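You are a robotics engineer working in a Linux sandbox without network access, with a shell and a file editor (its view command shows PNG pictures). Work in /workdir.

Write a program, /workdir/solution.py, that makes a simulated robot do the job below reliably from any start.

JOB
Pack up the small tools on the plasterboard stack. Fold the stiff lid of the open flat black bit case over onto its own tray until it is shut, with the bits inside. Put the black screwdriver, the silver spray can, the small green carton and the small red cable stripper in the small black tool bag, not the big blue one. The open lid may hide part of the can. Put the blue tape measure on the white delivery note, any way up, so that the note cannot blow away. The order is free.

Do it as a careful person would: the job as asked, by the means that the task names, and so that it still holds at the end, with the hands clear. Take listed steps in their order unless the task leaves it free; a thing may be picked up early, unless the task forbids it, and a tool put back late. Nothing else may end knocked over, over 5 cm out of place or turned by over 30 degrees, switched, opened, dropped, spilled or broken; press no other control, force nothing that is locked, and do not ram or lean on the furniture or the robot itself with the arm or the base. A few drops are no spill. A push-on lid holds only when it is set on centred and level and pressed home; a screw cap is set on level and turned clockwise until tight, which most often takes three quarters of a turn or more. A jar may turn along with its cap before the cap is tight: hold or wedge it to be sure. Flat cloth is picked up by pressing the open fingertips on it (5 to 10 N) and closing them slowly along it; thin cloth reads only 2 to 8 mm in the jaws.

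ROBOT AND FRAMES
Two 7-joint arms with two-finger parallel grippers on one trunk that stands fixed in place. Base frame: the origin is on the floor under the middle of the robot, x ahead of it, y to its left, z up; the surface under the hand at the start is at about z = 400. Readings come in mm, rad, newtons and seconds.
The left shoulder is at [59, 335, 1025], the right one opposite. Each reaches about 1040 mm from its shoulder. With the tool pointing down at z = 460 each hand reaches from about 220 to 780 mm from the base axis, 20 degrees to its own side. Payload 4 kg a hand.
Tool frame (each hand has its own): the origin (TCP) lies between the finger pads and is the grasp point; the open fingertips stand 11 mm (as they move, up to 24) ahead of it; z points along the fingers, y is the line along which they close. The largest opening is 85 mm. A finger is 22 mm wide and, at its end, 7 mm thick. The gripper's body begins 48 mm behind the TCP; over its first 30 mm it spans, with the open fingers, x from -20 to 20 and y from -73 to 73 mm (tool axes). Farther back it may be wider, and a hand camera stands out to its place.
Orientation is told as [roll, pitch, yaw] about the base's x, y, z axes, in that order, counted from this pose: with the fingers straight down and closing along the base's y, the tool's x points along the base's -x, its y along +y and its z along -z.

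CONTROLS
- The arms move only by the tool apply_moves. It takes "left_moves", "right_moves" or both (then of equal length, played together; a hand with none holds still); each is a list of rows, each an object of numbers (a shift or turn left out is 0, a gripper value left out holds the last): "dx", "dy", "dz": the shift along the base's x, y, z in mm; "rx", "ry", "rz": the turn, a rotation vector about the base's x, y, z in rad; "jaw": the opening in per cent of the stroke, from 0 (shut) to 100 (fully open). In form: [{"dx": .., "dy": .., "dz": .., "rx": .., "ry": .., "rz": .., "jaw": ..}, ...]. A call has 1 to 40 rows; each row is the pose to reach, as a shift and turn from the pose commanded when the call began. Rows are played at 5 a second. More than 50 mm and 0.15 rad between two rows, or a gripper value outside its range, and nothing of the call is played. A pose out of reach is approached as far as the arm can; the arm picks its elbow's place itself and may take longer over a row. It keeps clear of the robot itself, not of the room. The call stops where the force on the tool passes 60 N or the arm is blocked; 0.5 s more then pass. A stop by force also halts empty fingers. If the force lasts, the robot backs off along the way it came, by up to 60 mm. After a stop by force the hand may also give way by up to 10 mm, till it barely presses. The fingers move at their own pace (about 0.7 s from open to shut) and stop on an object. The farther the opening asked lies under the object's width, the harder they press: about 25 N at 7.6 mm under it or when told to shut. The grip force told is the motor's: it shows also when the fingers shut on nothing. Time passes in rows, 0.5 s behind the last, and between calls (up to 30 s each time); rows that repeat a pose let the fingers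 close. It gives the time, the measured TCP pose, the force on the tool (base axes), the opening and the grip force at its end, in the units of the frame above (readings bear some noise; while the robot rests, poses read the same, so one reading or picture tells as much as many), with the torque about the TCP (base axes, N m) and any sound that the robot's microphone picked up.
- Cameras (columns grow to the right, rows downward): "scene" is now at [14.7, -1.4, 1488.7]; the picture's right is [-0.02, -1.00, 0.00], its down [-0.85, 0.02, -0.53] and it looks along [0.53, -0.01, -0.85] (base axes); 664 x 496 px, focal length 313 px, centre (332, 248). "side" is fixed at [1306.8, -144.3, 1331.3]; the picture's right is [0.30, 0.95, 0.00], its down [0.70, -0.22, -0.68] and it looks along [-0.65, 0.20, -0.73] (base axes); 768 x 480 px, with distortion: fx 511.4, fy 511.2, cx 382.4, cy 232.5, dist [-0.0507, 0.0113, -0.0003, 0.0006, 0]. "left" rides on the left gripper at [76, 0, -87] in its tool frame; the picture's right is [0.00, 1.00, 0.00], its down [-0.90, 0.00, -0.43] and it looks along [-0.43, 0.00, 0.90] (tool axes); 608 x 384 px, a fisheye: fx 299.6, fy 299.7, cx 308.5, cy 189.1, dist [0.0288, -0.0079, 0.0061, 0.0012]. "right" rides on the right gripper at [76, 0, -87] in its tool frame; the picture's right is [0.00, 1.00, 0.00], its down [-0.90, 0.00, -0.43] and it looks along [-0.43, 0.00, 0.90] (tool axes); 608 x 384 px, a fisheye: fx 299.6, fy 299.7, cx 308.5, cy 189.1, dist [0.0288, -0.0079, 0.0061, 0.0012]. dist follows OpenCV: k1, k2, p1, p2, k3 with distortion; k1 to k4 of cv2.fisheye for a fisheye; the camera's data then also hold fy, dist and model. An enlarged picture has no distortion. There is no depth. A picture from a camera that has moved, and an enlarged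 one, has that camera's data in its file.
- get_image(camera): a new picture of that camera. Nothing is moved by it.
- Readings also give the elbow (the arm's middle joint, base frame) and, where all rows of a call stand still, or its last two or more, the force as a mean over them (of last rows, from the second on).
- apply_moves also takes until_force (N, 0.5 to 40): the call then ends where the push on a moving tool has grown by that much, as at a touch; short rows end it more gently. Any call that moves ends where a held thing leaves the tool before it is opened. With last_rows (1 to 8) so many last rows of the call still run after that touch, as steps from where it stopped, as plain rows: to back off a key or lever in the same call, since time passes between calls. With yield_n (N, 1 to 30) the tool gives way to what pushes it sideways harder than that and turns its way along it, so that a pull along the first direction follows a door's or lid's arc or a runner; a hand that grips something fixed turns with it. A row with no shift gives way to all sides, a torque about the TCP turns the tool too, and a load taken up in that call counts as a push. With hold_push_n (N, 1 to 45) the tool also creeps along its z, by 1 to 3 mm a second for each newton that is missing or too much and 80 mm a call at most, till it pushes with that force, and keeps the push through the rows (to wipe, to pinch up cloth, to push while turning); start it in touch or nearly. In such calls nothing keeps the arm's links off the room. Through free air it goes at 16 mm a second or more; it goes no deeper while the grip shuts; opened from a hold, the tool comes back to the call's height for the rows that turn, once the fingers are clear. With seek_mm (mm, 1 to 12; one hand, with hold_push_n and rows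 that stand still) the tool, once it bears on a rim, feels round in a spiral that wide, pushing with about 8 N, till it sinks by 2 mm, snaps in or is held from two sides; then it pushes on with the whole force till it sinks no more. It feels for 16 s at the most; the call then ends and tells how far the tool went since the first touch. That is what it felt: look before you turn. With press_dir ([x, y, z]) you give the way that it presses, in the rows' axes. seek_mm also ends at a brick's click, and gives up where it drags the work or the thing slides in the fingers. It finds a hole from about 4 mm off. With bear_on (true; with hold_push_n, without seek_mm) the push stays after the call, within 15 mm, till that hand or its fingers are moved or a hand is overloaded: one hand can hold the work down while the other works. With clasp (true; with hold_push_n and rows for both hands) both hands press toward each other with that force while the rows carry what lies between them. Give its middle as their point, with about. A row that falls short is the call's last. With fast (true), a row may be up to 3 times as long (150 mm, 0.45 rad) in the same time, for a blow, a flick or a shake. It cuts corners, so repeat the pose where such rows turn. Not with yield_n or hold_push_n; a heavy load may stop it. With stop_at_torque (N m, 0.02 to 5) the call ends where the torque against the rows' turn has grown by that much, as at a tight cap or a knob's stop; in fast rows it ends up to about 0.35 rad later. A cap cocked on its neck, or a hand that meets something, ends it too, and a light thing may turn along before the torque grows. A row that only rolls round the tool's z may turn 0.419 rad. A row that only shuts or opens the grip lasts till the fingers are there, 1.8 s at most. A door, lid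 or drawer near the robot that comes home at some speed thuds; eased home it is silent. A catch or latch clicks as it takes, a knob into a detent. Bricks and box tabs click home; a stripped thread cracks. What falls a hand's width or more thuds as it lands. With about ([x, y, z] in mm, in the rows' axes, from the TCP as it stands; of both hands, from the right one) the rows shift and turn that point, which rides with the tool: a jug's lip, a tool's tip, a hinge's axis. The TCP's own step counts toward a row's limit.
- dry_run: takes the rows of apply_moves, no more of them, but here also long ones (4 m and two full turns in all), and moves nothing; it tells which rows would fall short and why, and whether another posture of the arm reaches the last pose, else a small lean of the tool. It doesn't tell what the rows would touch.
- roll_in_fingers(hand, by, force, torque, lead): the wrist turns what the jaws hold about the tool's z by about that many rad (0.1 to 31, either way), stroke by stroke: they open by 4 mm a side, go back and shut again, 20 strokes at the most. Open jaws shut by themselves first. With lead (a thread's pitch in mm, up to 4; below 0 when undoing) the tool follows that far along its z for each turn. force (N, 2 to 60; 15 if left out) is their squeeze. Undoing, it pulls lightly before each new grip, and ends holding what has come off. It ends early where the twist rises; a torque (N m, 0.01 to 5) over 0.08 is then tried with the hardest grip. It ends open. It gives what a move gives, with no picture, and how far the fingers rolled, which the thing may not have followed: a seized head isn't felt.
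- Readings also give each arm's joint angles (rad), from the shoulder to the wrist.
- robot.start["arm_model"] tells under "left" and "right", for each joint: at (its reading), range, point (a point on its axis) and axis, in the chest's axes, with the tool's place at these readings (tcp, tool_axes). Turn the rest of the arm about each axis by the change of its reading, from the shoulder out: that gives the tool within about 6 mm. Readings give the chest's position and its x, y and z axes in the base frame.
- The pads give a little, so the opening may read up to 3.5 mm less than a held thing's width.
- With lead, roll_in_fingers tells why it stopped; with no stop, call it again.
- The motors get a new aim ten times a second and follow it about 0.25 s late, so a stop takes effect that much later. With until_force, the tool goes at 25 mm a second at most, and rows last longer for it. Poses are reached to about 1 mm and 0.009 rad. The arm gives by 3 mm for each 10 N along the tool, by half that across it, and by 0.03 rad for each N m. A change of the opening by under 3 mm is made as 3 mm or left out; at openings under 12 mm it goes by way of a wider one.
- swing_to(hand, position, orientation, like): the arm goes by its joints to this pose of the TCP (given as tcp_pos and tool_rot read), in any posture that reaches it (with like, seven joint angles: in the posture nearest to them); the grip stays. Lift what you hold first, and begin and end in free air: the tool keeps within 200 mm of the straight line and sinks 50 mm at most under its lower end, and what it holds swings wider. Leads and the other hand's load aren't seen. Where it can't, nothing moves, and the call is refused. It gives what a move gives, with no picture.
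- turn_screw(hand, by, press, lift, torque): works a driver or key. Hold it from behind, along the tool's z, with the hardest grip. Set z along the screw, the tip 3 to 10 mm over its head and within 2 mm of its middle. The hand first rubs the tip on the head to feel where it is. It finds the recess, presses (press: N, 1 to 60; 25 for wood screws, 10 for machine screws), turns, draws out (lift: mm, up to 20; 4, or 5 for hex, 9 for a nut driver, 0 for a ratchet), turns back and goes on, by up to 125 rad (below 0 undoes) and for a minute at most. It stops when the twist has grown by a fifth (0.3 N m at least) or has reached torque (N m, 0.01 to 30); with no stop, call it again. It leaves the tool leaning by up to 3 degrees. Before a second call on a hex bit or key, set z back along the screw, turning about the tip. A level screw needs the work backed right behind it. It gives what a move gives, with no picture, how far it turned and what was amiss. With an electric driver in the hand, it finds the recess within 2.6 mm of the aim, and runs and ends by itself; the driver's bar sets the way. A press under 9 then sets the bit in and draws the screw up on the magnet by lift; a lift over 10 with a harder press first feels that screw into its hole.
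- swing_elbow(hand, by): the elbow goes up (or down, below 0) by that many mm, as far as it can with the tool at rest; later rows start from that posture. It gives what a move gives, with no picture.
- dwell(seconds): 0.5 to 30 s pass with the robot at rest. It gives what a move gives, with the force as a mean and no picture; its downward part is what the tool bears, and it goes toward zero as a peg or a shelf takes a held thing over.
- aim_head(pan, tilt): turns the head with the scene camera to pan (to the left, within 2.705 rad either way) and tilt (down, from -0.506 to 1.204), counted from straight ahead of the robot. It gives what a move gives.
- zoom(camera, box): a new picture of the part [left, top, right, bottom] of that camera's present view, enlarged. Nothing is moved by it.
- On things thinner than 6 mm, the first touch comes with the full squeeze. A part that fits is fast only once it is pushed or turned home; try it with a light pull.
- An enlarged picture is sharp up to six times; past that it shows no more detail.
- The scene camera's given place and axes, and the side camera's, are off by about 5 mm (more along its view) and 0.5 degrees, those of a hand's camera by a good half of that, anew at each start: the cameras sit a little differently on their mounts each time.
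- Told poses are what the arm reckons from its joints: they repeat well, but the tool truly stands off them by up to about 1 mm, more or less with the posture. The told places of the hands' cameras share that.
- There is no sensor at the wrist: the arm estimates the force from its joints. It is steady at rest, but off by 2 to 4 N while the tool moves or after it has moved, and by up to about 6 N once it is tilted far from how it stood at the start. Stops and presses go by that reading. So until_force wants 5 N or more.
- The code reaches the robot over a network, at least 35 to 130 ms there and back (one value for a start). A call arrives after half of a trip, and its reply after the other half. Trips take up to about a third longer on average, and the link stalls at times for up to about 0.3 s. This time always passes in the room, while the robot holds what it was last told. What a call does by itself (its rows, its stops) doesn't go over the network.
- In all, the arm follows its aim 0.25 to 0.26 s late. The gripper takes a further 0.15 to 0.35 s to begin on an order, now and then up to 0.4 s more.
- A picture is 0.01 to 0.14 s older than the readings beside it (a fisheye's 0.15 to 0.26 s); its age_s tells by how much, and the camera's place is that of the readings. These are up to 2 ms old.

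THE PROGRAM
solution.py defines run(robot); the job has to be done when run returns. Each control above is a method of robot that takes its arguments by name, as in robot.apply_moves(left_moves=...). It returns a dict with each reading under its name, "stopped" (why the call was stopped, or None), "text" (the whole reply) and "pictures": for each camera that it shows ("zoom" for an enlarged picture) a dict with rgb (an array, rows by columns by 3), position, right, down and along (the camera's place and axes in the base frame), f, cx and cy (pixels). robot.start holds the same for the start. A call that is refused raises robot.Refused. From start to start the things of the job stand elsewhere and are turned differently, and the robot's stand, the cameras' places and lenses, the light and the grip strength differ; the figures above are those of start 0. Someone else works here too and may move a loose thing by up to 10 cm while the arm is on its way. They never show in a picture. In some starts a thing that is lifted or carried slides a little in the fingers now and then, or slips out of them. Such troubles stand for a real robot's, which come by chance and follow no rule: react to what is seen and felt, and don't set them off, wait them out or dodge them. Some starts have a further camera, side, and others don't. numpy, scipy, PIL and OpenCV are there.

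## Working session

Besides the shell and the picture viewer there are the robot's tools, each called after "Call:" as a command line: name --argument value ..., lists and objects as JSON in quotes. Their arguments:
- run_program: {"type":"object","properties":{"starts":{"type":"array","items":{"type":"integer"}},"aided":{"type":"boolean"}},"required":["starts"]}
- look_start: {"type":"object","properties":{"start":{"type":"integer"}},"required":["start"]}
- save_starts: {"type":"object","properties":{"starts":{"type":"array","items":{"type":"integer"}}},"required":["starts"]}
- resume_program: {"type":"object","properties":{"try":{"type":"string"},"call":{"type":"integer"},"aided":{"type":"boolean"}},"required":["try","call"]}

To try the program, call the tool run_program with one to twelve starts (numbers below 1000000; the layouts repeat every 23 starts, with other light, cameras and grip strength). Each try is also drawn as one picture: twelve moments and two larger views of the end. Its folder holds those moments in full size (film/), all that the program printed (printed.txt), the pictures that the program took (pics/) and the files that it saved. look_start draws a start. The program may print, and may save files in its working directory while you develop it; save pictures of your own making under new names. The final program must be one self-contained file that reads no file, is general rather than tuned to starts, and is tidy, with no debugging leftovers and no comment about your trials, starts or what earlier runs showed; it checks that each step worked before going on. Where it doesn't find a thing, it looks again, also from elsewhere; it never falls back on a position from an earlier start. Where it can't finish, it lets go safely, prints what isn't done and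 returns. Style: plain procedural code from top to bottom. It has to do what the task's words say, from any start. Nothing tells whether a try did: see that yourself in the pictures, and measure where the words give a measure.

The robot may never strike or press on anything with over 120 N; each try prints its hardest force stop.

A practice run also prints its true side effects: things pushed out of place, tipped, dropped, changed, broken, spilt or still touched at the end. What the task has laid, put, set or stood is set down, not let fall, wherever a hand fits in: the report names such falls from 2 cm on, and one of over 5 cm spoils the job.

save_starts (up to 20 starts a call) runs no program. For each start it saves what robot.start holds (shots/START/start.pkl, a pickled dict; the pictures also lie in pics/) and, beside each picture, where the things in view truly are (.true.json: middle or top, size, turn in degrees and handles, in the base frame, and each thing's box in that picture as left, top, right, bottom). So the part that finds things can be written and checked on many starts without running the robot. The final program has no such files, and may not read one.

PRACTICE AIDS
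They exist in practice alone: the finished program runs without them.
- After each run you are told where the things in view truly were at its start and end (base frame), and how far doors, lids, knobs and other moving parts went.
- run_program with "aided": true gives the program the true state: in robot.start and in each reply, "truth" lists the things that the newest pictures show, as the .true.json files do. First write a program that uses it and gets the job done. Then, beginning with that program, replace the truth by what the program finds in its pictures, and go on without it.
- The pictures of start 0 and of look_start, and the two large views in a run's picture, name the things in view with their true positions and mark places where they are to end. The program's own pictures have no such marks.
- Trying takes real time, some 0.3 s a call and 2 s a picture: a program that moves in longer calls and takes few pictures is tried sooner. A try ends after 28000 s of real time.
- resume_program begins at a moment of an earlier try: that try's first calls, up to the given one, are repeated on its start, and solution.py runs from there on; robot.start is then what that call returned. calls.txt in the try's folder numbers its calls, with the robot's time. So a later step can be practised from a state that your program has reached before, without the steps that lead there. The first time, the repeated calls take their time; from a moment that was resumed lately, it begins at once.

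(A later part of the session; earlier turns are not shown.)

View /workdir/view/a.png

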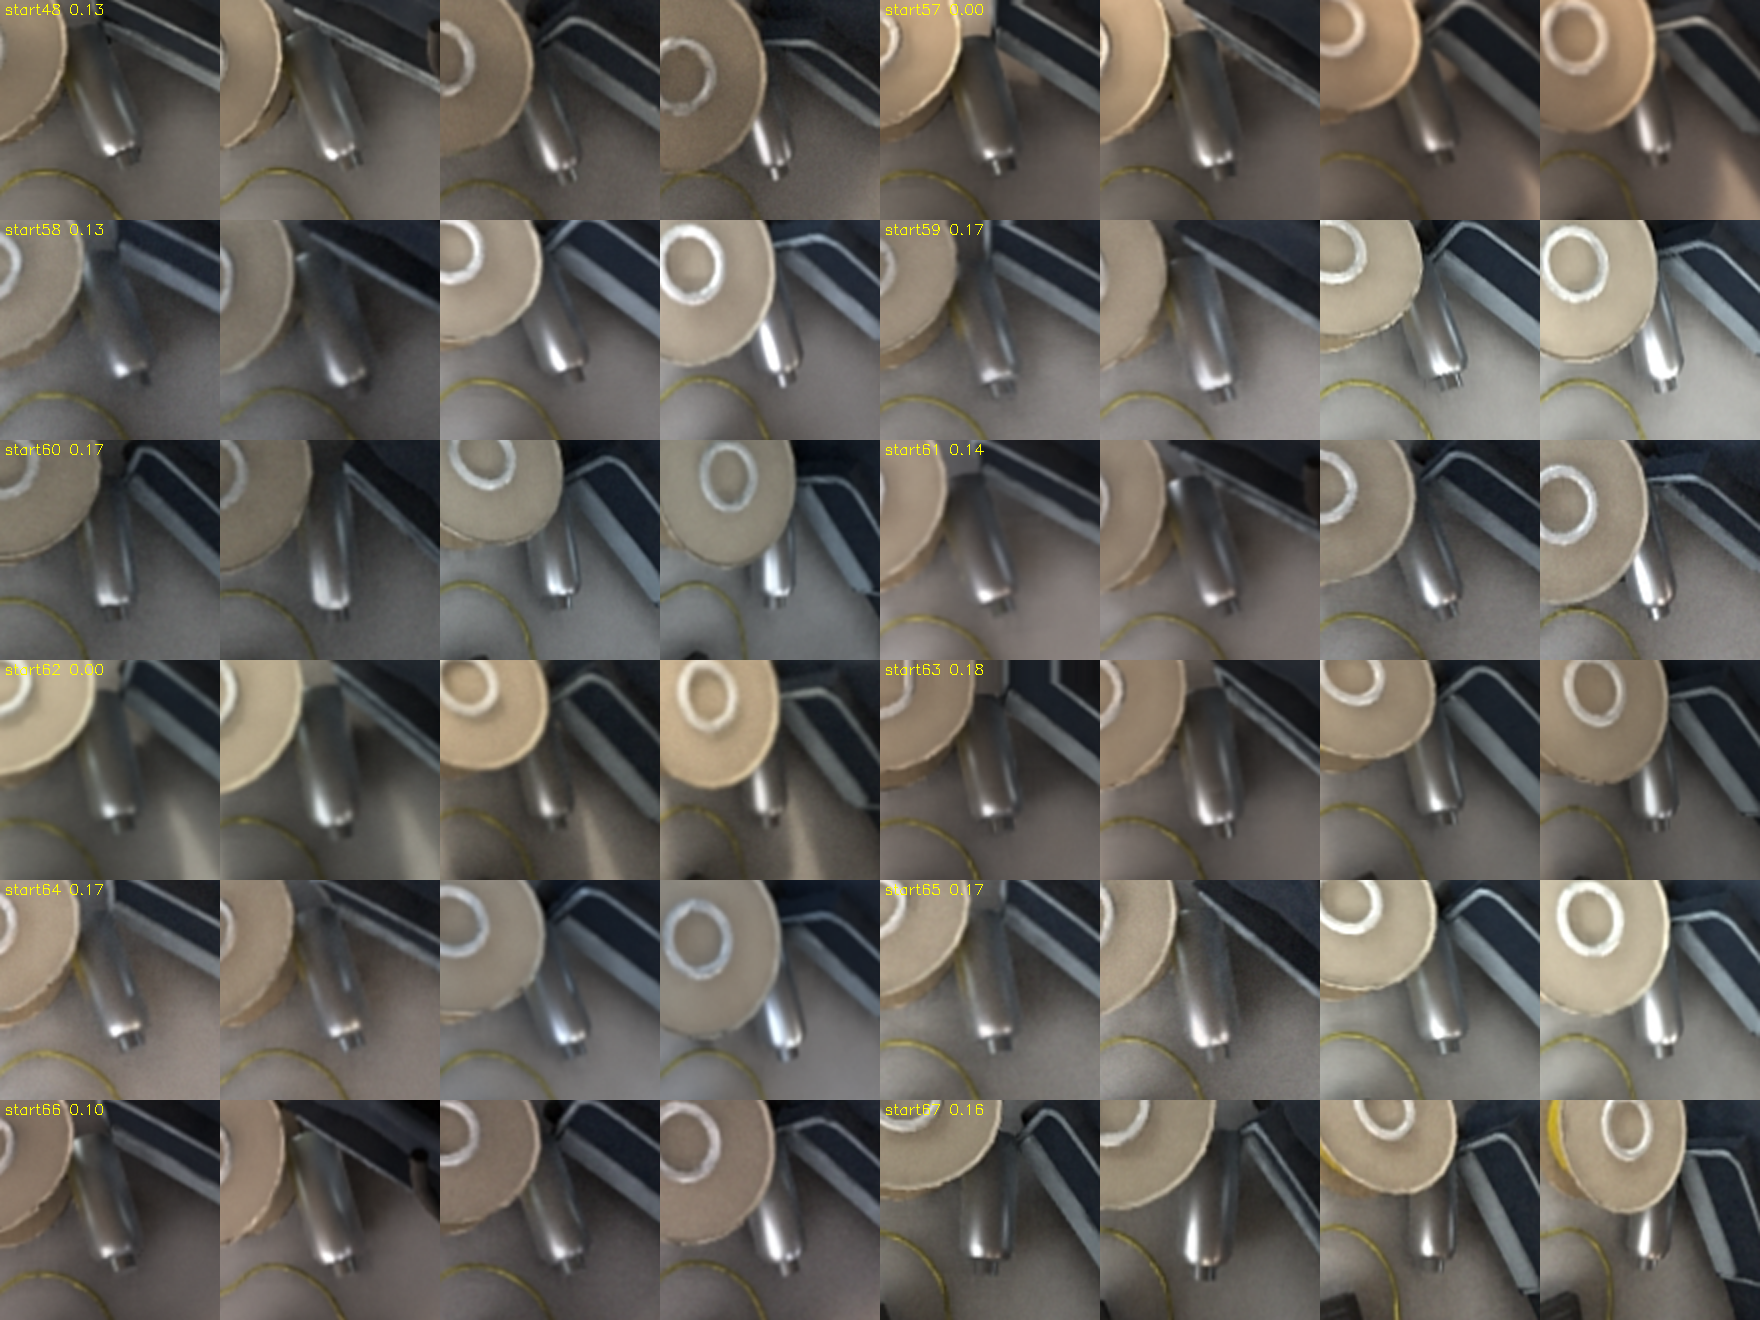

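```bash
cd /workdir/dev; wc -l p*.py; cat p0_head.py
```

```text
   135 p0_head.py
   230 p1_motion.py
   297 p2_vision.py
   373 p3_plan.py
   284 p4_task.py
     7 pe.py
  1319 prog.py
  2645 total
"""Packs up the small tools on the plasterboard stack.

Things are found by fitting their known shapes to the pictures, each hold is planned together with the
place where the thing is to be set down, and each step is checked by sight, grip width or touch.
Lengths are in mm and angles in rad, in the base frame.
"""
import itertools

import cv2
import numpy as np
from scipy.spatial.transform import Rotation

TABLE = 400.0
UP = np.array([0.0, 0.0, 1.0])
HANDS = ("left", "right")
MAP_CELLS = np.stack(np.meshgrid(np.arange(-200, 1500, 5), np.arange(-1300, 1300, 5), TABLE), -1)[:, :, 0]

WRIST, UPPER_ARM, FOREARM = 309.5, 420.9, 314.4
MAX_STRETCH, MIN_STRETCH = 728.0, 300.0
SQUEEZE, CARRY_MARGIN = 10.0, 45.0

BAG_ROOM, BAG_FLOOR, BAG_RIM = np.array([132.0, 80.0]), 421.0, 605.0
HINGE_BACK, HINGE_HEIGHT, LID_LENGTH, LID_THICKNESS = 57.0, 11.0, 117.0, 11.0


# ---------------------------------------------------------------- shapes
# A shape is a list of convex parts, each an array of corners; x runs along the thing and z up from the table.

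def slab(half_width, *sections):
    """A part with flat sides, from (x, bottom, top) sections."""
    return np.array([[x, y, z] for x, *levels in sections for z in levels for y in (-half_width, half_width)], float)


def block(length, width, height):
    return slab(width / 2, (-length / 2, 0, height), (length / 2, 0, height))


def rod(height, *sections):
    """A round part that lies along x, from (x, radius) sections."""
    angles = np.arange(12) * np.pi / 6
    return np.array([[x, r * np.cos(a), height + r * np.sin(a)] for x, r in sections for a in angles])


def disc(radius, bottom, top):
    angles = np.arange(20) * np.pi / 10
    return np.array([[radius * np.cos(a), radius * np.sin(a), z] for z in (bottom, top) for a in angles])


def bit_case(degrees):
    """The tray, with its front toward +x, and the lid opened by so much."""
    lid = slab(70, (2, 0, LID_THICKNESS), (LID_LENGTH, 0, LID_THICKNESS))
    lid = Rotation.from_euler("y", -degrees, degrees=True).apply(lid) + [-HINGE_BACK, 0, HINGE_HEIGHT]
    return [block(110, 140, HINGE_HEIGHT), lid]


def mirrored(*corners):
    """A part from the corners of one of its four like quarters."""
    return np.vstack([np.multiply(corners, [x, y, 1.0]) for x in (-1, 1) for y in (-1, 1)])


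# The bare tray looks much like the shut case, so touch and sound decide which of the lid's angles are looked for.
LID_ANGLES = (100, 112, 86, 65, 42, 20, 0)
LID_UP, LID_NOT_DOWN, LID_ANYWHERE = range(3), range(5), range(7)

# Each thing has one shape for each way in which it can rest.
SHAPES = {
    "carton": [[block(70, 50, 40)], [block(70, 40, 50)], [block(50, 40, 70)]],
    "stripper": [[slab(14.5, (-29, 0, 10), (-7, 0, 26), (7, 0, 26), (29, 0, 10))]],
    "screwdriver": [[rod(15.5, (-107, 9), (-100, 15.5), (-45, 15.5), (-6, 11)), rod(15.5, (-6, 3.5), (105, 3.5))]],
    "can": [[rod(26, (-67, 26), (41, 26), (50, 21), (55, 11)), rod(26, (55, 11), (68, 11))]],
    "tape": [[slab(15.5, (-34, 5, 42), (-24, 0, 58), (-9, 0, 66), (9, 0, 66), (24, 0, 58), (34, 5, 42))],
             [block(72, 66, 32)]],
    "note": [[block(148, 105, 1)]],
    "case": [bit_case(degrees) for degrees in LID_ANGLES],
    "bag": [[block(300, 200, 100), block(200, 184, 170),
             slab(92, (100, 0, 170), (150, 0, 197)), slab(92, (-100, 0, 170), (-150, 0, 197))]],
    "big bag": [[mirrored((240, 165, 0), (278, 100, 0), (220, 186, 85), (277, 130, 128), (150, 150, 215), (250, 118, 255))]],
    "spool": [[disc(85, 68, 73), disc(85, 0, 5)]],
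}

# The room that the bags take up, with handles, pockets and contents: (half length, half width, corner radius, height).
BULK = {"bag": [(154, 102, 15, 205), (65, 155, 40, 175)],
        "big bag": [(265, 155, 30, 250), (250, 178, 15, 107), (120, 200, 45, 200), (240, 115, 0, 330)]}

# How each thing is searched for round a patch of its colour: the step, the steps along and across it, and the yaws.
HALF_TURN, FULL_TURN = np.arange(12) * np.pi / 12, np.arange(24) * np.pi / 12
SEARCH = {"bag": (12, 4, 4, HALF_TURN), "big bag": (20, 5, 5, HALF_TURN), "spool": (8, 3, 3, [0]),
          "case": (10, 4, 4, FULL_TURN[::2]), "note": (10, 3, 3, HALF_TURN), "carton": (6, 2, 2, HALF_TURN),
          "stripper": (5, 2, 2, HALF_TURN), "tape": (6, 2, 2, HALF_TURN), "screwdriver": (6, 4, 2, FULL_TURN),
          "can": (6, 10, 3, FULL_TURN)}
LEAST_MATCH = {"bag": 0.2, "big bag": 0.15, "spool": 0.14, "case": 0.27, "note": 0.35, "carton": 0.12,
               "stripper": 0.2, "tape": 0.28, "screwdriver": 0.2, "can": 0.1}

# Where along a thing the pads may take it, the best place first.
HOLD_PLACES = {"carton": (0, -15, 15), "stripper": (0, -8, 8), "screwdriver": (-52, -40, -66),
               "can": (-8, 12, -30, 25), "tape": (0,)}
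# The two bulky things get an end of the bag each: how far beyond its middle they are to lie.
BAG_ENDS = {"can": -58, "carton": 58}
PITCHES, LEANS = np.radians([-20, -10, 0, 8, 15, 21, 27, 33, 39]), np.radians([0, -10, 10, -20, 20])

TO_PACK = ("screwdriver", "stripper", "can", "carton")
TASKS = {"case": "the bit case is not shut", "tape": "the tape measure is not on the delivery note",
         "screwdriver": "the screwdriver is not in the bag", "stripper": "the cable stripper is not in the bag",
         "carton": "the green carton is not in the bag", "can": "the spray can is not in the bag"}


def unit(angle):
    return np.array([np.cos(angle), np.sin(angle), 0.0])


def wrap(angle):
    return (angle + np.pi) % (2 * np.pi) - np.pi


def turned(points, angle):
    """Points turned about the upright axis; the angle may be an array that broadcasts against them."""
    c, s = np.cos(angle), np.sin(angle)
    x, y = c * points[..., 0] - s * points[..., 1], s * points[..., 0] + c * points[..., 1]
    return np.stack([x, y, points[..., 2] + 0 * x], -1)


def placed(points, spot):
    """Points of a shape that stands on the table at spot = [x, y, yaw]."""
    spot = np.asarray(spot, float)
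    return turned(np.asarray(points, float), spot[..., 2]) + spot * [1, 1, 0] + TABLE * UP


def shape_of(thing):
    return SHAPES[thing["name"]][thing["rest"]]


def size_of(thing):
    return np.ptp(np.vstack(shape_of(thing)), axis=0)
```

```bash
cd /workdir/dev; cat p2_vision.py
```

```text
# ---------------------------------------------------------------- seeing

def project(view, points):
    offset = points - view["position"]
    x, y, z = offset @ view["right"], offset @ view["down"], offset @ view["along"]
    if view.get("model") == "fisheye":
        radius = np.hypot(x, y) + 1e-6
        angle = np.arctan2(radius, z)
        scale = angle * np.polyval([*view["dist"][::-1], 1], angle ** 2) / radius
    else:
        scale = 1 / np.maximum(z, 1)
    return np.stack([view["cx"] + view["f"] * x * scale, view["cy"] + view["f"] * y * scale], -1).astype(np.float32)


def robot_balls(job):
    """Both arms and hands as they stand, with their loads."""
    balls = []
    for hand in HANDS:
        pose, own = pose_now(job, hand), hand_balls(opening_now(job, hand))
        if job["load"] and job["load"]["hand"] == hand:
            own = np.vstack([own, job["load"]["balls"]])
        balls.append(np.c_[balls_at(pose, own), own[:, 3]])
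        shoulder, elbow = job["shoulder"][hand], job["read"][hand + "_elbow"]
        joints = [shoulder - 280 * UP, shoulder, elbow, pose[:3] - WRIST * axes_of(pose)[:, 2]]
        balls += [np.c_[np.linspace(a, b, 10), np.full(10, 66)] for a, b in zip(joints, joints[1:])]
    return np.vstack(balls + [np.linspace([0, 0, 0, 170], [0, 0, 1000, 130], 10)])


def sample(image, pixels):
    """An image's values at any array of pixel places; zero outside it."""
    flat = pixels.reshape(-1, 2)
    padded = np.resize(flat, (len(flat) // 1000 + 1, 1000, 2))
    values = cv2.remap(image, padded, None, cv2.INTER_LINEAR).reshape(-1, *image.shape[2:])
    return values[:len(flat)].reshape(pixels.shape[:-1] + image.shape[2:])


def ramp(values, low, high):
    return np.clip((values - low) / (high - low), 0, 1)


def unhidden(picture, balls):
    """One where a picture shows the room, zero where it shows the robot or nothing."""
    mask = np.zeros(picture["rgb"].shape[:2], np.float32)
    reach = 335 if picture.get("model") == "fisheye" else 9000
    cv2.circle(mask, (int(picture["cx"]), int(picture["cy"])), reach, 1, -1)
    ring = np.array([np.cos(a) * picture["right"] + np.sin(a) * picture["down"] for a in np.arange(10) * np.pi / 5])
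    for *middle, radius in balls:
        if (middle - picture["position"]) @ picture["along"] > radius + 12:
            shell = middle + (radius + 2.5) * np.vstack([ring, picture["along"], -picture["along"]])
            cv2.fillConvexPoly(mask, cv2.convexHull(project(picture, shell).astype(np.int32)), 0)
    if picture.get("model") == "fisheye":
        mask[-22:] = 0
        mask[200:] = np.minimum.accumulate(mask[200:])
    return cv2.morphologyEx(mask, cv2.MORPH_OPEN, np.ones((25, 31)))


def gradients(image):
    """The squares and the product of an image's slopes across and down, smoothed a little."""
    dx, dy = (cv2.Sobel(image, -1, *order) / 8 for order in ((1, 0), (0, 1)))
    return [cv2.GaussianBlur(product.mean(-1), (0, 0), 0.7) for product in (dx * dx, dy * dy, dx * dy)]


def cue_maps(off, warmth):
    """From a picture's log colours against the board: its sharp edges, and how much each pixel looks like each thing."""
    red, green, blue = np.moveaxis(off, -1, 0)
    light, slope = off.mean(-1), np.sqrt(sum(gradients(off)[:2]))
    xx, yy, xy = gradients(off - cv2.GaussianBlur(off, (0, 0), 3))
    scale = cv2.dilate(xx + yy, np.ones((5, 5))) + 0.012 ** 2
    grey, dark, bluish = ramp(np.ptp(off, axis=-1), 0.16, 0.08), ramp(-light, 0.22, 0.5), ramp(blue - red, 0.1, 0.25)
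    plain = grey * ramp(np.abs(light + 0.08), 0.36, 0.22) * ramp(slope, 0.035, 0.015)
    black = dark * (1 - bluish)
    cues = {"carton": ramp(green - np.maximum(red, blue), 0.05, 0.2),
            "stripper": ramp(red - np.maximum(green, blue), 0.15, 0.35),
            "tape": np.maximum(dark, bluish), "screwdriver": black, "case": black, "bag": black,
            "big bag": np.maximum(dark, bluish) * ramp(blue - red, -0.02, 0.08),
            "spool": ramp(warmth, 0.05, 0.12) * ramp(light, -0.2, 0),
            "note": ramp(light + 2 * (blue - green), 0.1, 0.25) * ramp(light, 0.7, 0.5) * grey,
            "can": grey * ramp(light, 0.25, 0.75)}
    return {"cues": cues, "plain": plain, "blue": bluish, "warmth": warmth,
            "edges": np.dstack([(xx - yy) / scale, 2 * xy / scale])}


def prepare(picture, balls, centre):
    """Adds maps to a picture: what each pixel looks like against the board round it, and its edges."""
    view, seen = dict(picture), unhidden(picture, balls)
    tone = np.log(cv2.GaussianBlur(np.float32(picture["rgb"]), (0, 0), 1) + 8)
    spread = np.arange(-330, 331, 15)
    pixels = project(view, centre + np.stack(np.meshgrid(spread, spread, 0), -1).reshape(-1, 3))
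    tones = sample(tone, pixels)[sample(seen, pixels) > 0.99]
    if len(tones) < 20:
        tones = tone[::8, ::8].reshape(-1, 3)
    tones = tones[np.argsort(tones.sum(1))]
    board = np.median(tones[len(tones) * 4 // 10:len(tones) * 9 // 10], axis=0)
    small = tone[::4, ::4] - board
    usable = seen[::4, ::4] * ramp(np.ptp(small, axis=-1), 0.11, 0.05)
    shade = np.zeros_like(small)
    for width in (12, 8, 6, 6):
        off = small - shade
        weight = (usable * ramp(np.abs(off.mean(-1) + 0.06), 0.27, 0.17) * ramp(np.ptp(off, axis=-1), 0.1, 0.05))[..., None]
        total = cv2.GaussianBlur(weight, (0, 0), width)[..., None] + 0.002
        shade = (cv2.GaussianBlur(weight * small, (0, 0), width) + 0.002 * shade) / total
    off = tone - board - cv2.resize(shade, tone.shape[1::-1])
    return dict(view, seen=seen, **cue_maps(off, (tone - board) @ np.float32([1.03, 0.03, -0.97])))


def look(job, hand):
    picture = job["robot"].get_image(camera=hand)["pictures"][hand]
    return prepare(picture, robot_balls(job), job["centre"])


def outline(view, corners, count):
    """Points, evenly spread, round the outline of a convex part as a camera sees it."""
    corners = np.minimum(corners, [np.inf, np.inf, view["position"][2] - 25])
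    offset = corners - view["position"]
    loop = cv2.convexHull(np.float32(offset[:, :2] / offset[:, 2:] * 1000), returnPoints=False)[:, 0]
    loop = corners[np.r_[loop, loop[0]]]
    along = np.r_[0, np.cumsum(np.linalg.norm(np.diff(loop, axis=0), axis=1))]
    return np.stack([np.interp(np.arange(count) * along[-1] / count, along, axis) for axis in loop.T], -1)


def silhouette(view, things):
    """Where things are in a picture, with a margin that is wider for the soft bags."""
    mask = np.zeros(view["seen"].shape, np.uint8)
    for thing in things:
        for part in shape_of(thing):
            pixels = project(view, outline(view, placed(part, thing["spot"]), 60))
            loop = [np.rint(np.clip(pixels, -3000, 3000)).astype(np.int32)]
            cv2.fillPoly(mask, loop, 1)
            cv2.polylines(mask, loop, True, 1, 14 if thing["name"] in BULK else 7)
    return mask


def outline_marks(view, thing):
    """Points on a thing's whole outline, in its own frame, and the outward direction at each in the picture."""
    loops = [outline(view, placed(part, thing["spot"]), int(np.ptp(part, axis=0).sum() ** 0.5 * 3)) for part in shape_of(thing)]
    pixels = [project(view, loop) for loop in loops]
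    points, normals = [], []
    for loop, own in zip(loops, pixels):
        normal = (np.roll(own, 1, 0) - np.roll(own, -1, 0))[:, ::-1] * np.float32([1, -1])
        normal /= np.linalg.norm(normal, axis=1, keepdims=True) + 1e-6
        free = [all(cv2.pointPolygonTest(other, tuple(map(float, pixel)), False) < 0 for other in pixels if other is not own)
                for pixel in own + 2 * normal]
        points.append(loop[free])
        normals.append(normal[free])
    return turned(np.vstack(points) - placed([0, 0, 0], thing["spot"]), -thing["spot"][2]), np.vstack(normals)


def doubled(directions):
    """Directions as the edge map holds them: with their angle doubled, so that their sign is lost."""
    x, y = (directions / (np.linalg.norm(directions, axis=-1, keepdims=True) + 1e-6)).T
    return np.c_[x * x - y * y, 2 * x * y]


def sheen(view, thing, spots, areas, edges):
    """The marks of the bare metal can: highlights and lengthwise streaks on its back, and a step up from its neck."""
    back = rod(26, *((x, 26) for x in range(-50, 51, 10)))
    step = np.array([[55, y, 35] for y in range(-8, 9, 4)])
    total = 0
    for marks, weights in ((back[back[:, 2] > 30], [0.15, 0, -0.3]), (step, [0, 0, 0.1]), (step + [8, 0, 0], [0, -0.1, 0])):
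        along = np.subtract(*(project(view, placed(marks + [x, 0, 0], thing["spot"])) for x in (-2, 2)))
        pixels = project(view, placed(marks, spots[:, None]))
        bright, plain, seen, _ = np.moveaxis(sample(areas, pixels), -1, 0)
        crosswise = (sample(edges, pixels) * doubled(along)).sum(-1)
        total += (seen * (np.stack([bright, plain, crosswise], -1) @ weights)).mean(1)
    return total


def blue_button(view, thing, spots, areas):
    """The mark of the tape measure: whichever way it rests, its top is blue toward one end."""
    top = np.array([[x, 0, size_of(thing)[2] - 4] for x in (-23, 23)])
    _, _, seen, blue = np.moveaxis(sample(areas, project(view, placed(top, spots[:, None]))), -1, 0)
    return 0.15 * ((seen * blue).max(1) - 0.6 * seen.mean(1))


def match(views, thing, spots, step):
    """How well the pictures show a thing's outline at each of some spots near its own, from 0 to 1."""
    total, weight = 0, 0.5 * len(views) ** 0.5
    for view in views:
        middle = placed([0, 0, 0], thing["spot"])
        if not (np.abs(project(view, middle) - [view["cx"], view["cy"]]) < [400, 290]).all():
            continue
        per_mm = view["f"] / np.linalg.norm(middle - view["position"])
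        blur = max(1, round(step * per_mm / 2))
        if blur not in view["blurred"]:
            view["blurred"][blur] = [cv2.GaussianBlur(layers, (0, 0), max(blur - 0.7, 0.3)) for layers in view["layers"]]
        areas, edges = view["blurred"][blur]
        points, normals = outline_marks(view, thing)
        pixels = project(view, placed(points, spots[:, None]))
        inside, outside = (sample(areas, pixels + side * (blur + 2.5) * normals) for side in (-1, 1))
        edge = (sample(edges, pixels) * doubled(normals)).sum(-1) * blur ** 0.5
        seen = np.minimum(inside[..., 2], outside[..., 2])
        total += (seen * (edge * (0.3 + 0.7 * outside[..., 1]) - outside[..., 0])).mean(1) / 2
        total += sheen(view, thing, spots, areas, edges) if thing["name"] == "can" else (seen * inside[..., 0]).mean(1) / 2
        total += blue_button(view, thing, spots, areas) if thing["name"] == "tape" else 0
        weight += seen.mean(1)
    return total / weight * (1 + 0.5 / len(views) ** 0.5) + np.zeros(len(spots))


def settle(views, thing, step, along, across, turns):
    """Moves a thing to the best spot of a grid round it; the grid's extent is given in steps."""
    x, y, turn = (axis.ravel() for axis in np.mgrid[-along:along + 1, -across:across + 1, -turns:turns + 1])
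    spots = thing["spot"] + step * (turned(np.c_[x, y, 0 * x], thing["spot"][2]) + np.outer(turn, UP) * 2 / size_of(thing)[0])
    scores = match(views, thing, spots, step)
    return dict(thing, spot=spots[scores.argmax()], score=scores.max())


def seeds(job, views, name, middle, reach, count):
    """Places on the table where the pictures show the most of a thing's colour, with little of it round about."""
    size = np.ptp(SHAPES[name][0][0], axis=0)
    spread = np.arange(-reach, reach + 1, 5)
    cells = np.stack(np.meshgrid(spread, spread, 0), -1)[:, :, 0] + [*middle[:2], TABLE + SHAPES[name][0][0][:, 2].mean()]
    layers = np.array([sample(view["layers"][0], project(view, cells)) for view in views])
    cue = (layers[..., 0] * layers[..., 2]).sum(0) / (layers[..., 2].sum(0) + 0.5)
    width = np.sqrt(size[0] * size[1]) / 15
    strength = cv2.GaussianBlur(cue, (0, 0), width) - cv2.GaussianBlur(cue, (0, 0), 2 * width)
    strength[(on_map(job["off board"], cells) > 60 + size[1] / 2) | (np.linalg.norm(cells - middle, axis=-1) > reach)] = 0
    found = []
    while len(found) < count and strength.max() > 0.015 + 0.2 * (found[0][0] if found else 0):
        found.append((strength.max(), cells.reshape(-1, 3)[strength.argmax()]))
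        strength[np.linalg.norm(cells - found[-1][1], axis=-1) < 10 * width] = 0
    return [cell for _, cell in found]


def layered(job, name, view):
    """A picture's maps for one thing, with the other known things blanked out."""
    others = [thing for other, thing in job["things"].items() if other not in (name, "note")]
    paper = silhouette(view, [thing for other, thing in job["things"].items() if other == "note" != name])
    cue = view["cues"][name] * (1 - paper if name == "can" else 1)
    areas = np.dstack([cue, np.maximum(view["plain"], paper * view["cues"]["note"]),
                       view["seen"] * (1 - silhouette(view, others)), view["blue"]])
    return dict(view, layers=[areas, view["edges"]], blurred={})


def apart(thing, other):
    """How far two fits of one thing differ."""
    probe = np.array([[-30, 0, 0], [30, 0, 0]])
    gaps = np.linalg.norm(placed(probe, thing["spot"]) - placed(probe, other["spot"]), axis=1)
    return gaps.max() + 10 * (thing["rest"] != other["rest"])


def merit(job, thing, near):
    """A fit's score, with a little for staying put and for lying the usual way up; below zero where it cannot be."""
    off_board = on_map(job["off board"], thing["spot"]) - size_of(thing)[1] / 2
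    value = thing["score"] - 0.12 * ramp(off_board, 0, 60) - (off_board > 70)
    value -= 0.03 * sum(other["name"] == thing["name"] and apart(thing, other) < 30 for other in job["unconfirmed"])
    if near:
        value += 0.08 / (1 + (apart(thing, near) / 20) ** 2) - (apart(thing, near) > 220)
    if thing["name"] != "case":
        return value - 0.06 * (thing["rest"] > 0)
    return value - (near is not None and thing["rest"] not in LID_UP and np.cos(thing["spot"][2] - near["spot"][2]) < 0)


def find(job, name, views, near=None):
    """Fits a thing's shapes to pictures, anywhere on the table or near where it was. Gives the thing, or None."""
    views = [layered(job, name, view) for view in views]
    middle, reach, count = (placed([0, 0, 0], near["spot"]), 190, 3) if near else (job["centre"], 750, 5)
    step, along, across, turns = SEARCH[name]
    rests = job["lid"] if name == "case" else range(len(SHAPES[name]))
    tries = [settle(views, dict(near, rest=rest), step, 3, 3, 2) for rest in rests if near]
    for cell, rest, yaw in itertools.product(seeds(job, views, name, middle, reach, count), rests, turns):
        spot = cell * [1, 1, 0] - turned(SHAPES[name][rest][0].mean(0) * [1, 1, 0], yaw) + yaw * UP
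        tries.append(settle(views, {"name": name, "rest": rest, "spot": spot}, step, along, across, 0))
    for keep, fineness in ((16, 1), (12, 0.5), (7, 0.25), (4, 0.12)):
        kept = []
        for thing in sorted(tries, key=lambda thing: -merit(job, thing, near)):
            if len(kept) < keep and all(apart(thing, other) > min(step * fineness, 9) for other in kept):
                kept.append(thing)
        fine = max(step * fineness, 1)
        kept += [settle(views, dict(thing, spot=thing["spot"] + turn * UP), fine, int(size_of(thing)[0] / 2 / fine), 1, 0)
                 for thing in kept[:1] for turn in (0, np.pi)]
        tries = [settle(views, thing, fine, 2, 2, 2) for thing in kept]
    best = max(tries, key=lambda thing: merit(job, thing, near), default=None)
    return best if best and merit(job, best, near) > LEAST_MATCH[name] else None


def on_map(layer, points):
    return sample(layer, np.float32((points[..., :2] - MAP_CELLS[0, 0, :2]) / 5))


def map_board(job):
    """From a survey: how far each place is from the nearest clutter or edge, and how far it lies off the grey board."""
    layers = [np.dstack([view["plain"], view["warmth"], np.ones_like(view["seen"])]) * view["seen"][..., None]
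              for view in job["views"]]
    plain, warmth, seen = np.moveaxis(sum(sample(layer, project(view, MAP_CELLS))
                                          for layer, view in zip(layers, job["views"])), -1, 0)
    bare = np.uint8(plain > 0.7 * seen + 0.2)
    labels = cv2.connectedComponents(cv2.erode(bare, np.ones((5, 5))))[1]
    areas = np.bincount(labels.ravel()) * (np.bincount(labels.ravel(), (warmth - 0.035 * seen).ravel()) < 0)
    areas[0] = 0
    large = np.uint8(areas[labels] >= 0.04 * areas.max())
    groups = cv2.connectedComponents(cv2.dilate(large, np.ones((35, 35))))[1]
    board = np.zeros_like(bare)
    cv2.fillConvexPoly(board, cv2.convexHull(cv2.findNonZero(large * (groups == groups[labels == areas.argmax()][0]))), 1)
    job["room"] = 5 * cv2.distanceTransform(bare * cv2.dilate(board, np.ones((5, 5))), cv2.DIST_L2, 5)
    job["off board"] = 5 * cv2.distanceTransform(1 - board, cv2.DIST_L2, 5)
```

```bash
cd /workdir/dev; cat p4_task.py
```

```text
# ---------------------------------------------------------------- the lid

def fold_lid(job):
    """Takes the lid by its edge, turns it past half way and lets it go. Tells whether a hand came to it."""
    plan = reach_for(job, "case", choose_fold)
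    if plan is None:
        return False
    hand, path = plan["hand"], plan["path"]
    if move(job, hand, path[0], step=5, until_force=8):
        set_jaws(job, hand, 0)
        if opening_now(job, hand) > 1.5:
            play(job, hand, path[1:], until_force=30)
        set_jaws(job, hand, 34)
    now = pose_now(job, hand)
    clear = shifted(now, -55 * axes_of(now)[:, 2])
    move(job, hand, clear, np.r_[clear[:2], max(clear[2], TABLE + 220), path[0, 3:]], step=25)
    job["lid"] = LID_ANYWHERE
    check_on(job, hand, "case")
    return True


def press_lid(job):
    """Pushes the lid down and presses it, harder if need be. Tells whether its catch was heard."""
    plan = reach_for(job, "case", choose_push)
    if plan is None:
        return False
    hand, path = plan["hand"], plan["path"]
    if move(job, hand, path[0], step=5, until_force=8) and play(job, hand, path[1:], until_force=30):
        for force in (20, 30, 40):
            if "click" not in job["heard"]:
                move(job, hand, shifted(path[-1], -34 * UP), step=2.5, until_force=force)
    move(job, hand, np.r_[pose_now(job, hand)[:2], TABLE + 200, path[-1, 3:]])
    clicked = "click" in job["heard"]
    job["lid"] = LID_ANYWHERE if clicked else LID_NOT_DOWN
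    check_on(job, hand, "case")
    return clicked


def shut_case(job):
    """Folds the lid over and presses it home; it counts as shut once it has clicked and is seen to lie down."""
    for _ in range(6):
        if not locate(job, "case"):
            return False
        angle = LID_ANGLES[job["things"]["case"]["rest"]]
        if job["clicked"] and angle <= 20:
            return True
        if angle < 60 or not fold_lid(job):
            job["clicked"] = "case" in job["things"] and press_lid(job)
    return False


# ---------------------------------------------------------------- taking and setting down

def holding(job):
    """Whether the jaws are still kept apart by the load."""
    load = job["load"]
    return opening_now(job, load["hand"]) > size_of(load["thing"])[1] - SQUEEZE + 1.5 and "left the" not in job["heard"]


def drag_clear(job, name, plan):
    """Draws a thing out of a corner where the jaws have no room, with the fingertips pressed on its top."""
    hand, path = plan["hand"], plan["path"]
    if not move(job, hand, shifted(path[0], -12 * UP), step=3, until_force=6):
        play(job, hand, path[1:] + pose_now(job, hand) - path[0], hold_push_n=7, press_dir=[0, 0, -1])
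    move(job, hand, shifted(pose_now(job, hand), 25 * UP), shifted(path[-1], 170 * UP))
    check_on(job, hand, name)


def take(job, name):
    """Picks a thing up and keeps the plan for it as the job's load. Tells whether it is in the hand."""
    plan = reach_for(job, name, choose_plan)
    if plan is None and name in job["things"]:
        plan = reach_for(job, name, choose_plan_or_drag)
    if plan is None:
        forget(job, name)
        return False
    if "path" in plan:
        drag_clear(job, name, plan)
        return False
    hand, grasp, thing = plan["hand"], plan["grasp"], job["things"][name]
    width = size_of(thing)[1]
    move(job, hand, grasp, step=5, until_force=8)
    if np.linalg.norm(pose_now(job, hand)[:3] - grasp[:3]) < 7:
        set_jaws(job, hand, width - SQUEEZE)
        if -7 < opening_now(job, hand) - width < 14 and job["read"][hand + "_gripper_force"] > 5:
            job["load"] = dict(plan, thing=job["things"].pop(name), balls=load_balls(thing, plan["hold"]))
            if move(job, hand, *way_out(job, thing, plan["hold"], grasp), step=12) and holding(job):
                return True
            job["things"][name] = thing
            if holding(job):
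                move(job, hand, grasp, step=5, until_force=8)
            let_go(job)
            return False
    job["missed"].append(grasp)
    set_jaws(job, hand, open_for(thing))
    move(job, hand, shifted(grasp, 100 * UP))
    return False


def let_go(job):
    """Opens the hand a little and draws it straight up, clear of what is round it."""
    load, job["load"] = job["load"], None
    hand = load["hand"]
    set_jaws(job, hand, max(opening_now(job, hand), size_of(load["thing"])[1] - 2) + 14)
    now = pose_now(job, hand)
    rise = rise_needed(now, hand_balls(85), prisms(job), 25)
    move(job, hand, shifted(now, 30 * UP), shifted(now, max(rise, 100) * UP), step=30)
    set_jaws(job, hand, 85)


def carry_over(job, goal):
    """Carries the load, low over the table, to above the first of its goal poses that the arm reaches."""
    load = job["load"]
    hand = load["hand"]
    for pose in goal:
        way = route(job, hand, pose_now(job, hand), pose, carrying_balls(load["thing"], load["hold"]), CARRY_MARGIN)
        if in_reach(job, hand, np.vstack([way, line_through([way[-1], pose])])):
            return pose if play(job, hand, way) and holding(job) else None
    return None


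def touch_down(job, pose):
    """Feels its way over a pose and down. Gives how far above the pose the load came to bear; infinite if it did not."""
    hand = job["load"]["hand"]
    now = pose_now(job, hand)
    if not move(job, hand, np.r_[pose[:2], now[2], pose[3:]], shifted(pose, min(now[2] - pose[2], 65) * UP),
                step=5, until_force=8):
        now = pose_now(job, hand)
        return now[2] - pose[2] if np.linalg.norm(now[:2] - pose[:2]) < 6 else np.inf
    if move(job, hand, shifted(pose, -14 * UP), step=3, until_force=6) or not holding(job):
        return np.inf
    return pose_now(job, hand)[2] - pose[2]


def put_on_table(job):
    """Sets the load on the note or on its relay spot, and sees where it has come to rest."""
    load = job["load"]
    hand, thing = load["hand"], load["thing"]
    pose = carry_over(job, goal_poses(job, thing, load))
    if pose is None:
        return False
    move(job, hand, shifted(pose, min(pose_now(job, hand)[2] - pose[2], 45) * UP), step=30)
    if touch_down(job, pose) > 45 or not holding(job):
        return False
    hold = load["hold"]
    yaw = pose[3] - hold[3]
    job["things"][thing["name"]] = dict(thing, spot=np.r_[(pose[:3] - turned(hold[:3], yaw))[:2], yaw])
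    let_go(job)
    look_again(job, hand, thing["name"])
    return True


def put_in_bag(job):
    """Sets the load down in the bag, on the lowest of the places that it feels."""
    load = job["load"]
    hand, thing = load["hand"], load["thing"]
    if carry_over(job, goal_poses(job, thing, load)) is None:
        return False
    places, felt = goal_poses(job, thing, load), []
    for pose in places:
        over = np.r_[pose[:2], pose_now(job, hand)[2], pose[3:]]
        reachable = in_reach(job, hand, line_through([pose_now(job, hand), over, shifted(pose, 15 * UP)]))
        felt.append(touch_down(job, pose) if reachable else np.inf)
        if not holding(job):
            return False
        if felt[-1] < (40 if thing["name"] in BAG_ENDS else 22) or len(felt) == len(places) and felt[-1] < min(felt) + 5:
            break
        if reachable:
            move(job, hand, shifted(pose_now(job, hand), 35 * UP))
    else:
        felt.append(touch_down(job, places[np.argmin(felt)]) if places else np.inf)
    if felt[-1] > 72 or not holding(job):
        return False
    bag = job["things"]["bag"]["spot"]
    tops = turned(balls_at(pose_now(job, hand), load["balls"]) - [*bag[:2], BAG_FLOOR], -bag[2])
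    job["packed"] = np.vstack([job["packed"], tops + load["balls"][:, 3:] * UP])
    let_go(job)
    return True


def put_down_here(job):
    """The last resort: lowers the load straight down till it bears on something, and lets it go."""
    hand = job["load"]["hand"]
    if holding(job):
        now = pose_now(job, hand)
        move(job, hand, np.r_[now[:2], TABLE + job["load"]["hold"][2] - 10, now[3:]], step=4, until_force=6)
    let_go(job)


def over_bag(job, hand):
    bag = job["things"]["bag"]["spot"]
    return (np.abs(turned(pose_now(job, hand)[:3] - bag * [1, 1, 0], -bag[2])[:2]) < BAG_ROOM - 15).all()


def give_up_load(job):
    """After a failed delivery: lays the load back on the table if it is still held, and frees the hand."""
    load = job["load"]
    hand, thing = load["hand"], load["thing"]
    if holding(job):
        spots, rough = free_spots(job, thing)
        cost = rough + hold_costs(job, hand, thing, load["hold"][None], spots)[:, 0]
        load["relay"] = np.vstack([spots[np.argsort(cost)[:6]], thing["spot"]])
        if put_on_table(job):
            return
    put_down_here(job)
    forget(job, thing["name"])


def on_note(job):
    tape, note = job["things"].get("tape"), job["things"].get("note")
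    if tape is None or note is None:
        return False
    offset = turned(np.r_[tape["spot"][:2] - note["spot"][:2], 0], -note["spot"][2])
    return abs(offset[0]) < 40 and abs(offset[1]) < 22


def deliver(job, name):
    """Brings one thing to its goal, by way of the table where one hand cannot reach both."""
    goal = "note" if name == "tape" else "bag"
    for _ in range(8):
        if not (locate(job, goal) and locate(job, name)):
            return False
        if name == "tape" and on_note(job):
            return True
        if not take(job, name):
            continue
        hand = job["load"]["hand"]
        if job["load"]["relay"] is None and goal == "bag":
            if put_in_bag(job):
                return True
            if over_bag(job, hand) and not holding(job):
                print("The", name, "slipped from the fingers into the bag.")
                let_go(job)
                return True
        elif put_on_table(job) and name == "tape":
            look_again(job, hand, "note")
        if job["load"]:
            give_up_load(job)
            forget(job, goal)
    return name == "tape" and on_note(job)


# ---------------------------------------------------------------- the job

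def see_to(job, name):
    """Does one part of the job, or only checks it if it is done. After an error it puts down what it holds."""
    if name in job["done"] and name in TO_PACK:
        return
    job["done"].discard(name)
    try:
        if shut_case(job) if name == "case" else deliver(job, name):
            job["done"].add(name)
    except Exception as error:
        print("Interrupted at the", name + ":", error)
        if job["load"]:
            put_down_here(job)
        forget(job, name)


def new_job(robot):
    """What the program knows: the last readings, what it has seen, what it holds and what it has done."""
    start = robot.start
    return {"robot": robot, "read": dict(start), "heard": "", "parked": set(), "load": None,
            "views": [], "things": {}, "unconfirmed": [], "missed": [],
            "lid": LID_UP, "clicked": False, "packed": np.zeros((0, 3)), "done": set(),
            "shoulder": {hand: np.add(start["chest position"], start["arm_model"][hand]["point"][1]) for hand in HANDS},
            "centre": np.add(start["left_tcp_pos"], start["right_tcp_pos"]) * [0.5, 0.5, 0] + TABLE * UP}


def run(robot):
    job = new_job(robot)
    try:
        for names in (("case", "tape", "screwdriver", "stripper"), ("can", "carton"), TASKS):
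            take_stock(job)
            for obstacle in ("big bag", "spool"):
                locate(job, obstacle)
            for name in names:
                see_to(job, name)
        park_both(job)
    except Exception as error:
        print("Stopped early:", error)
    for name, complaint in TASKS.items():
        if name not in job["done"]:
            print("Not done:", complaint)
```

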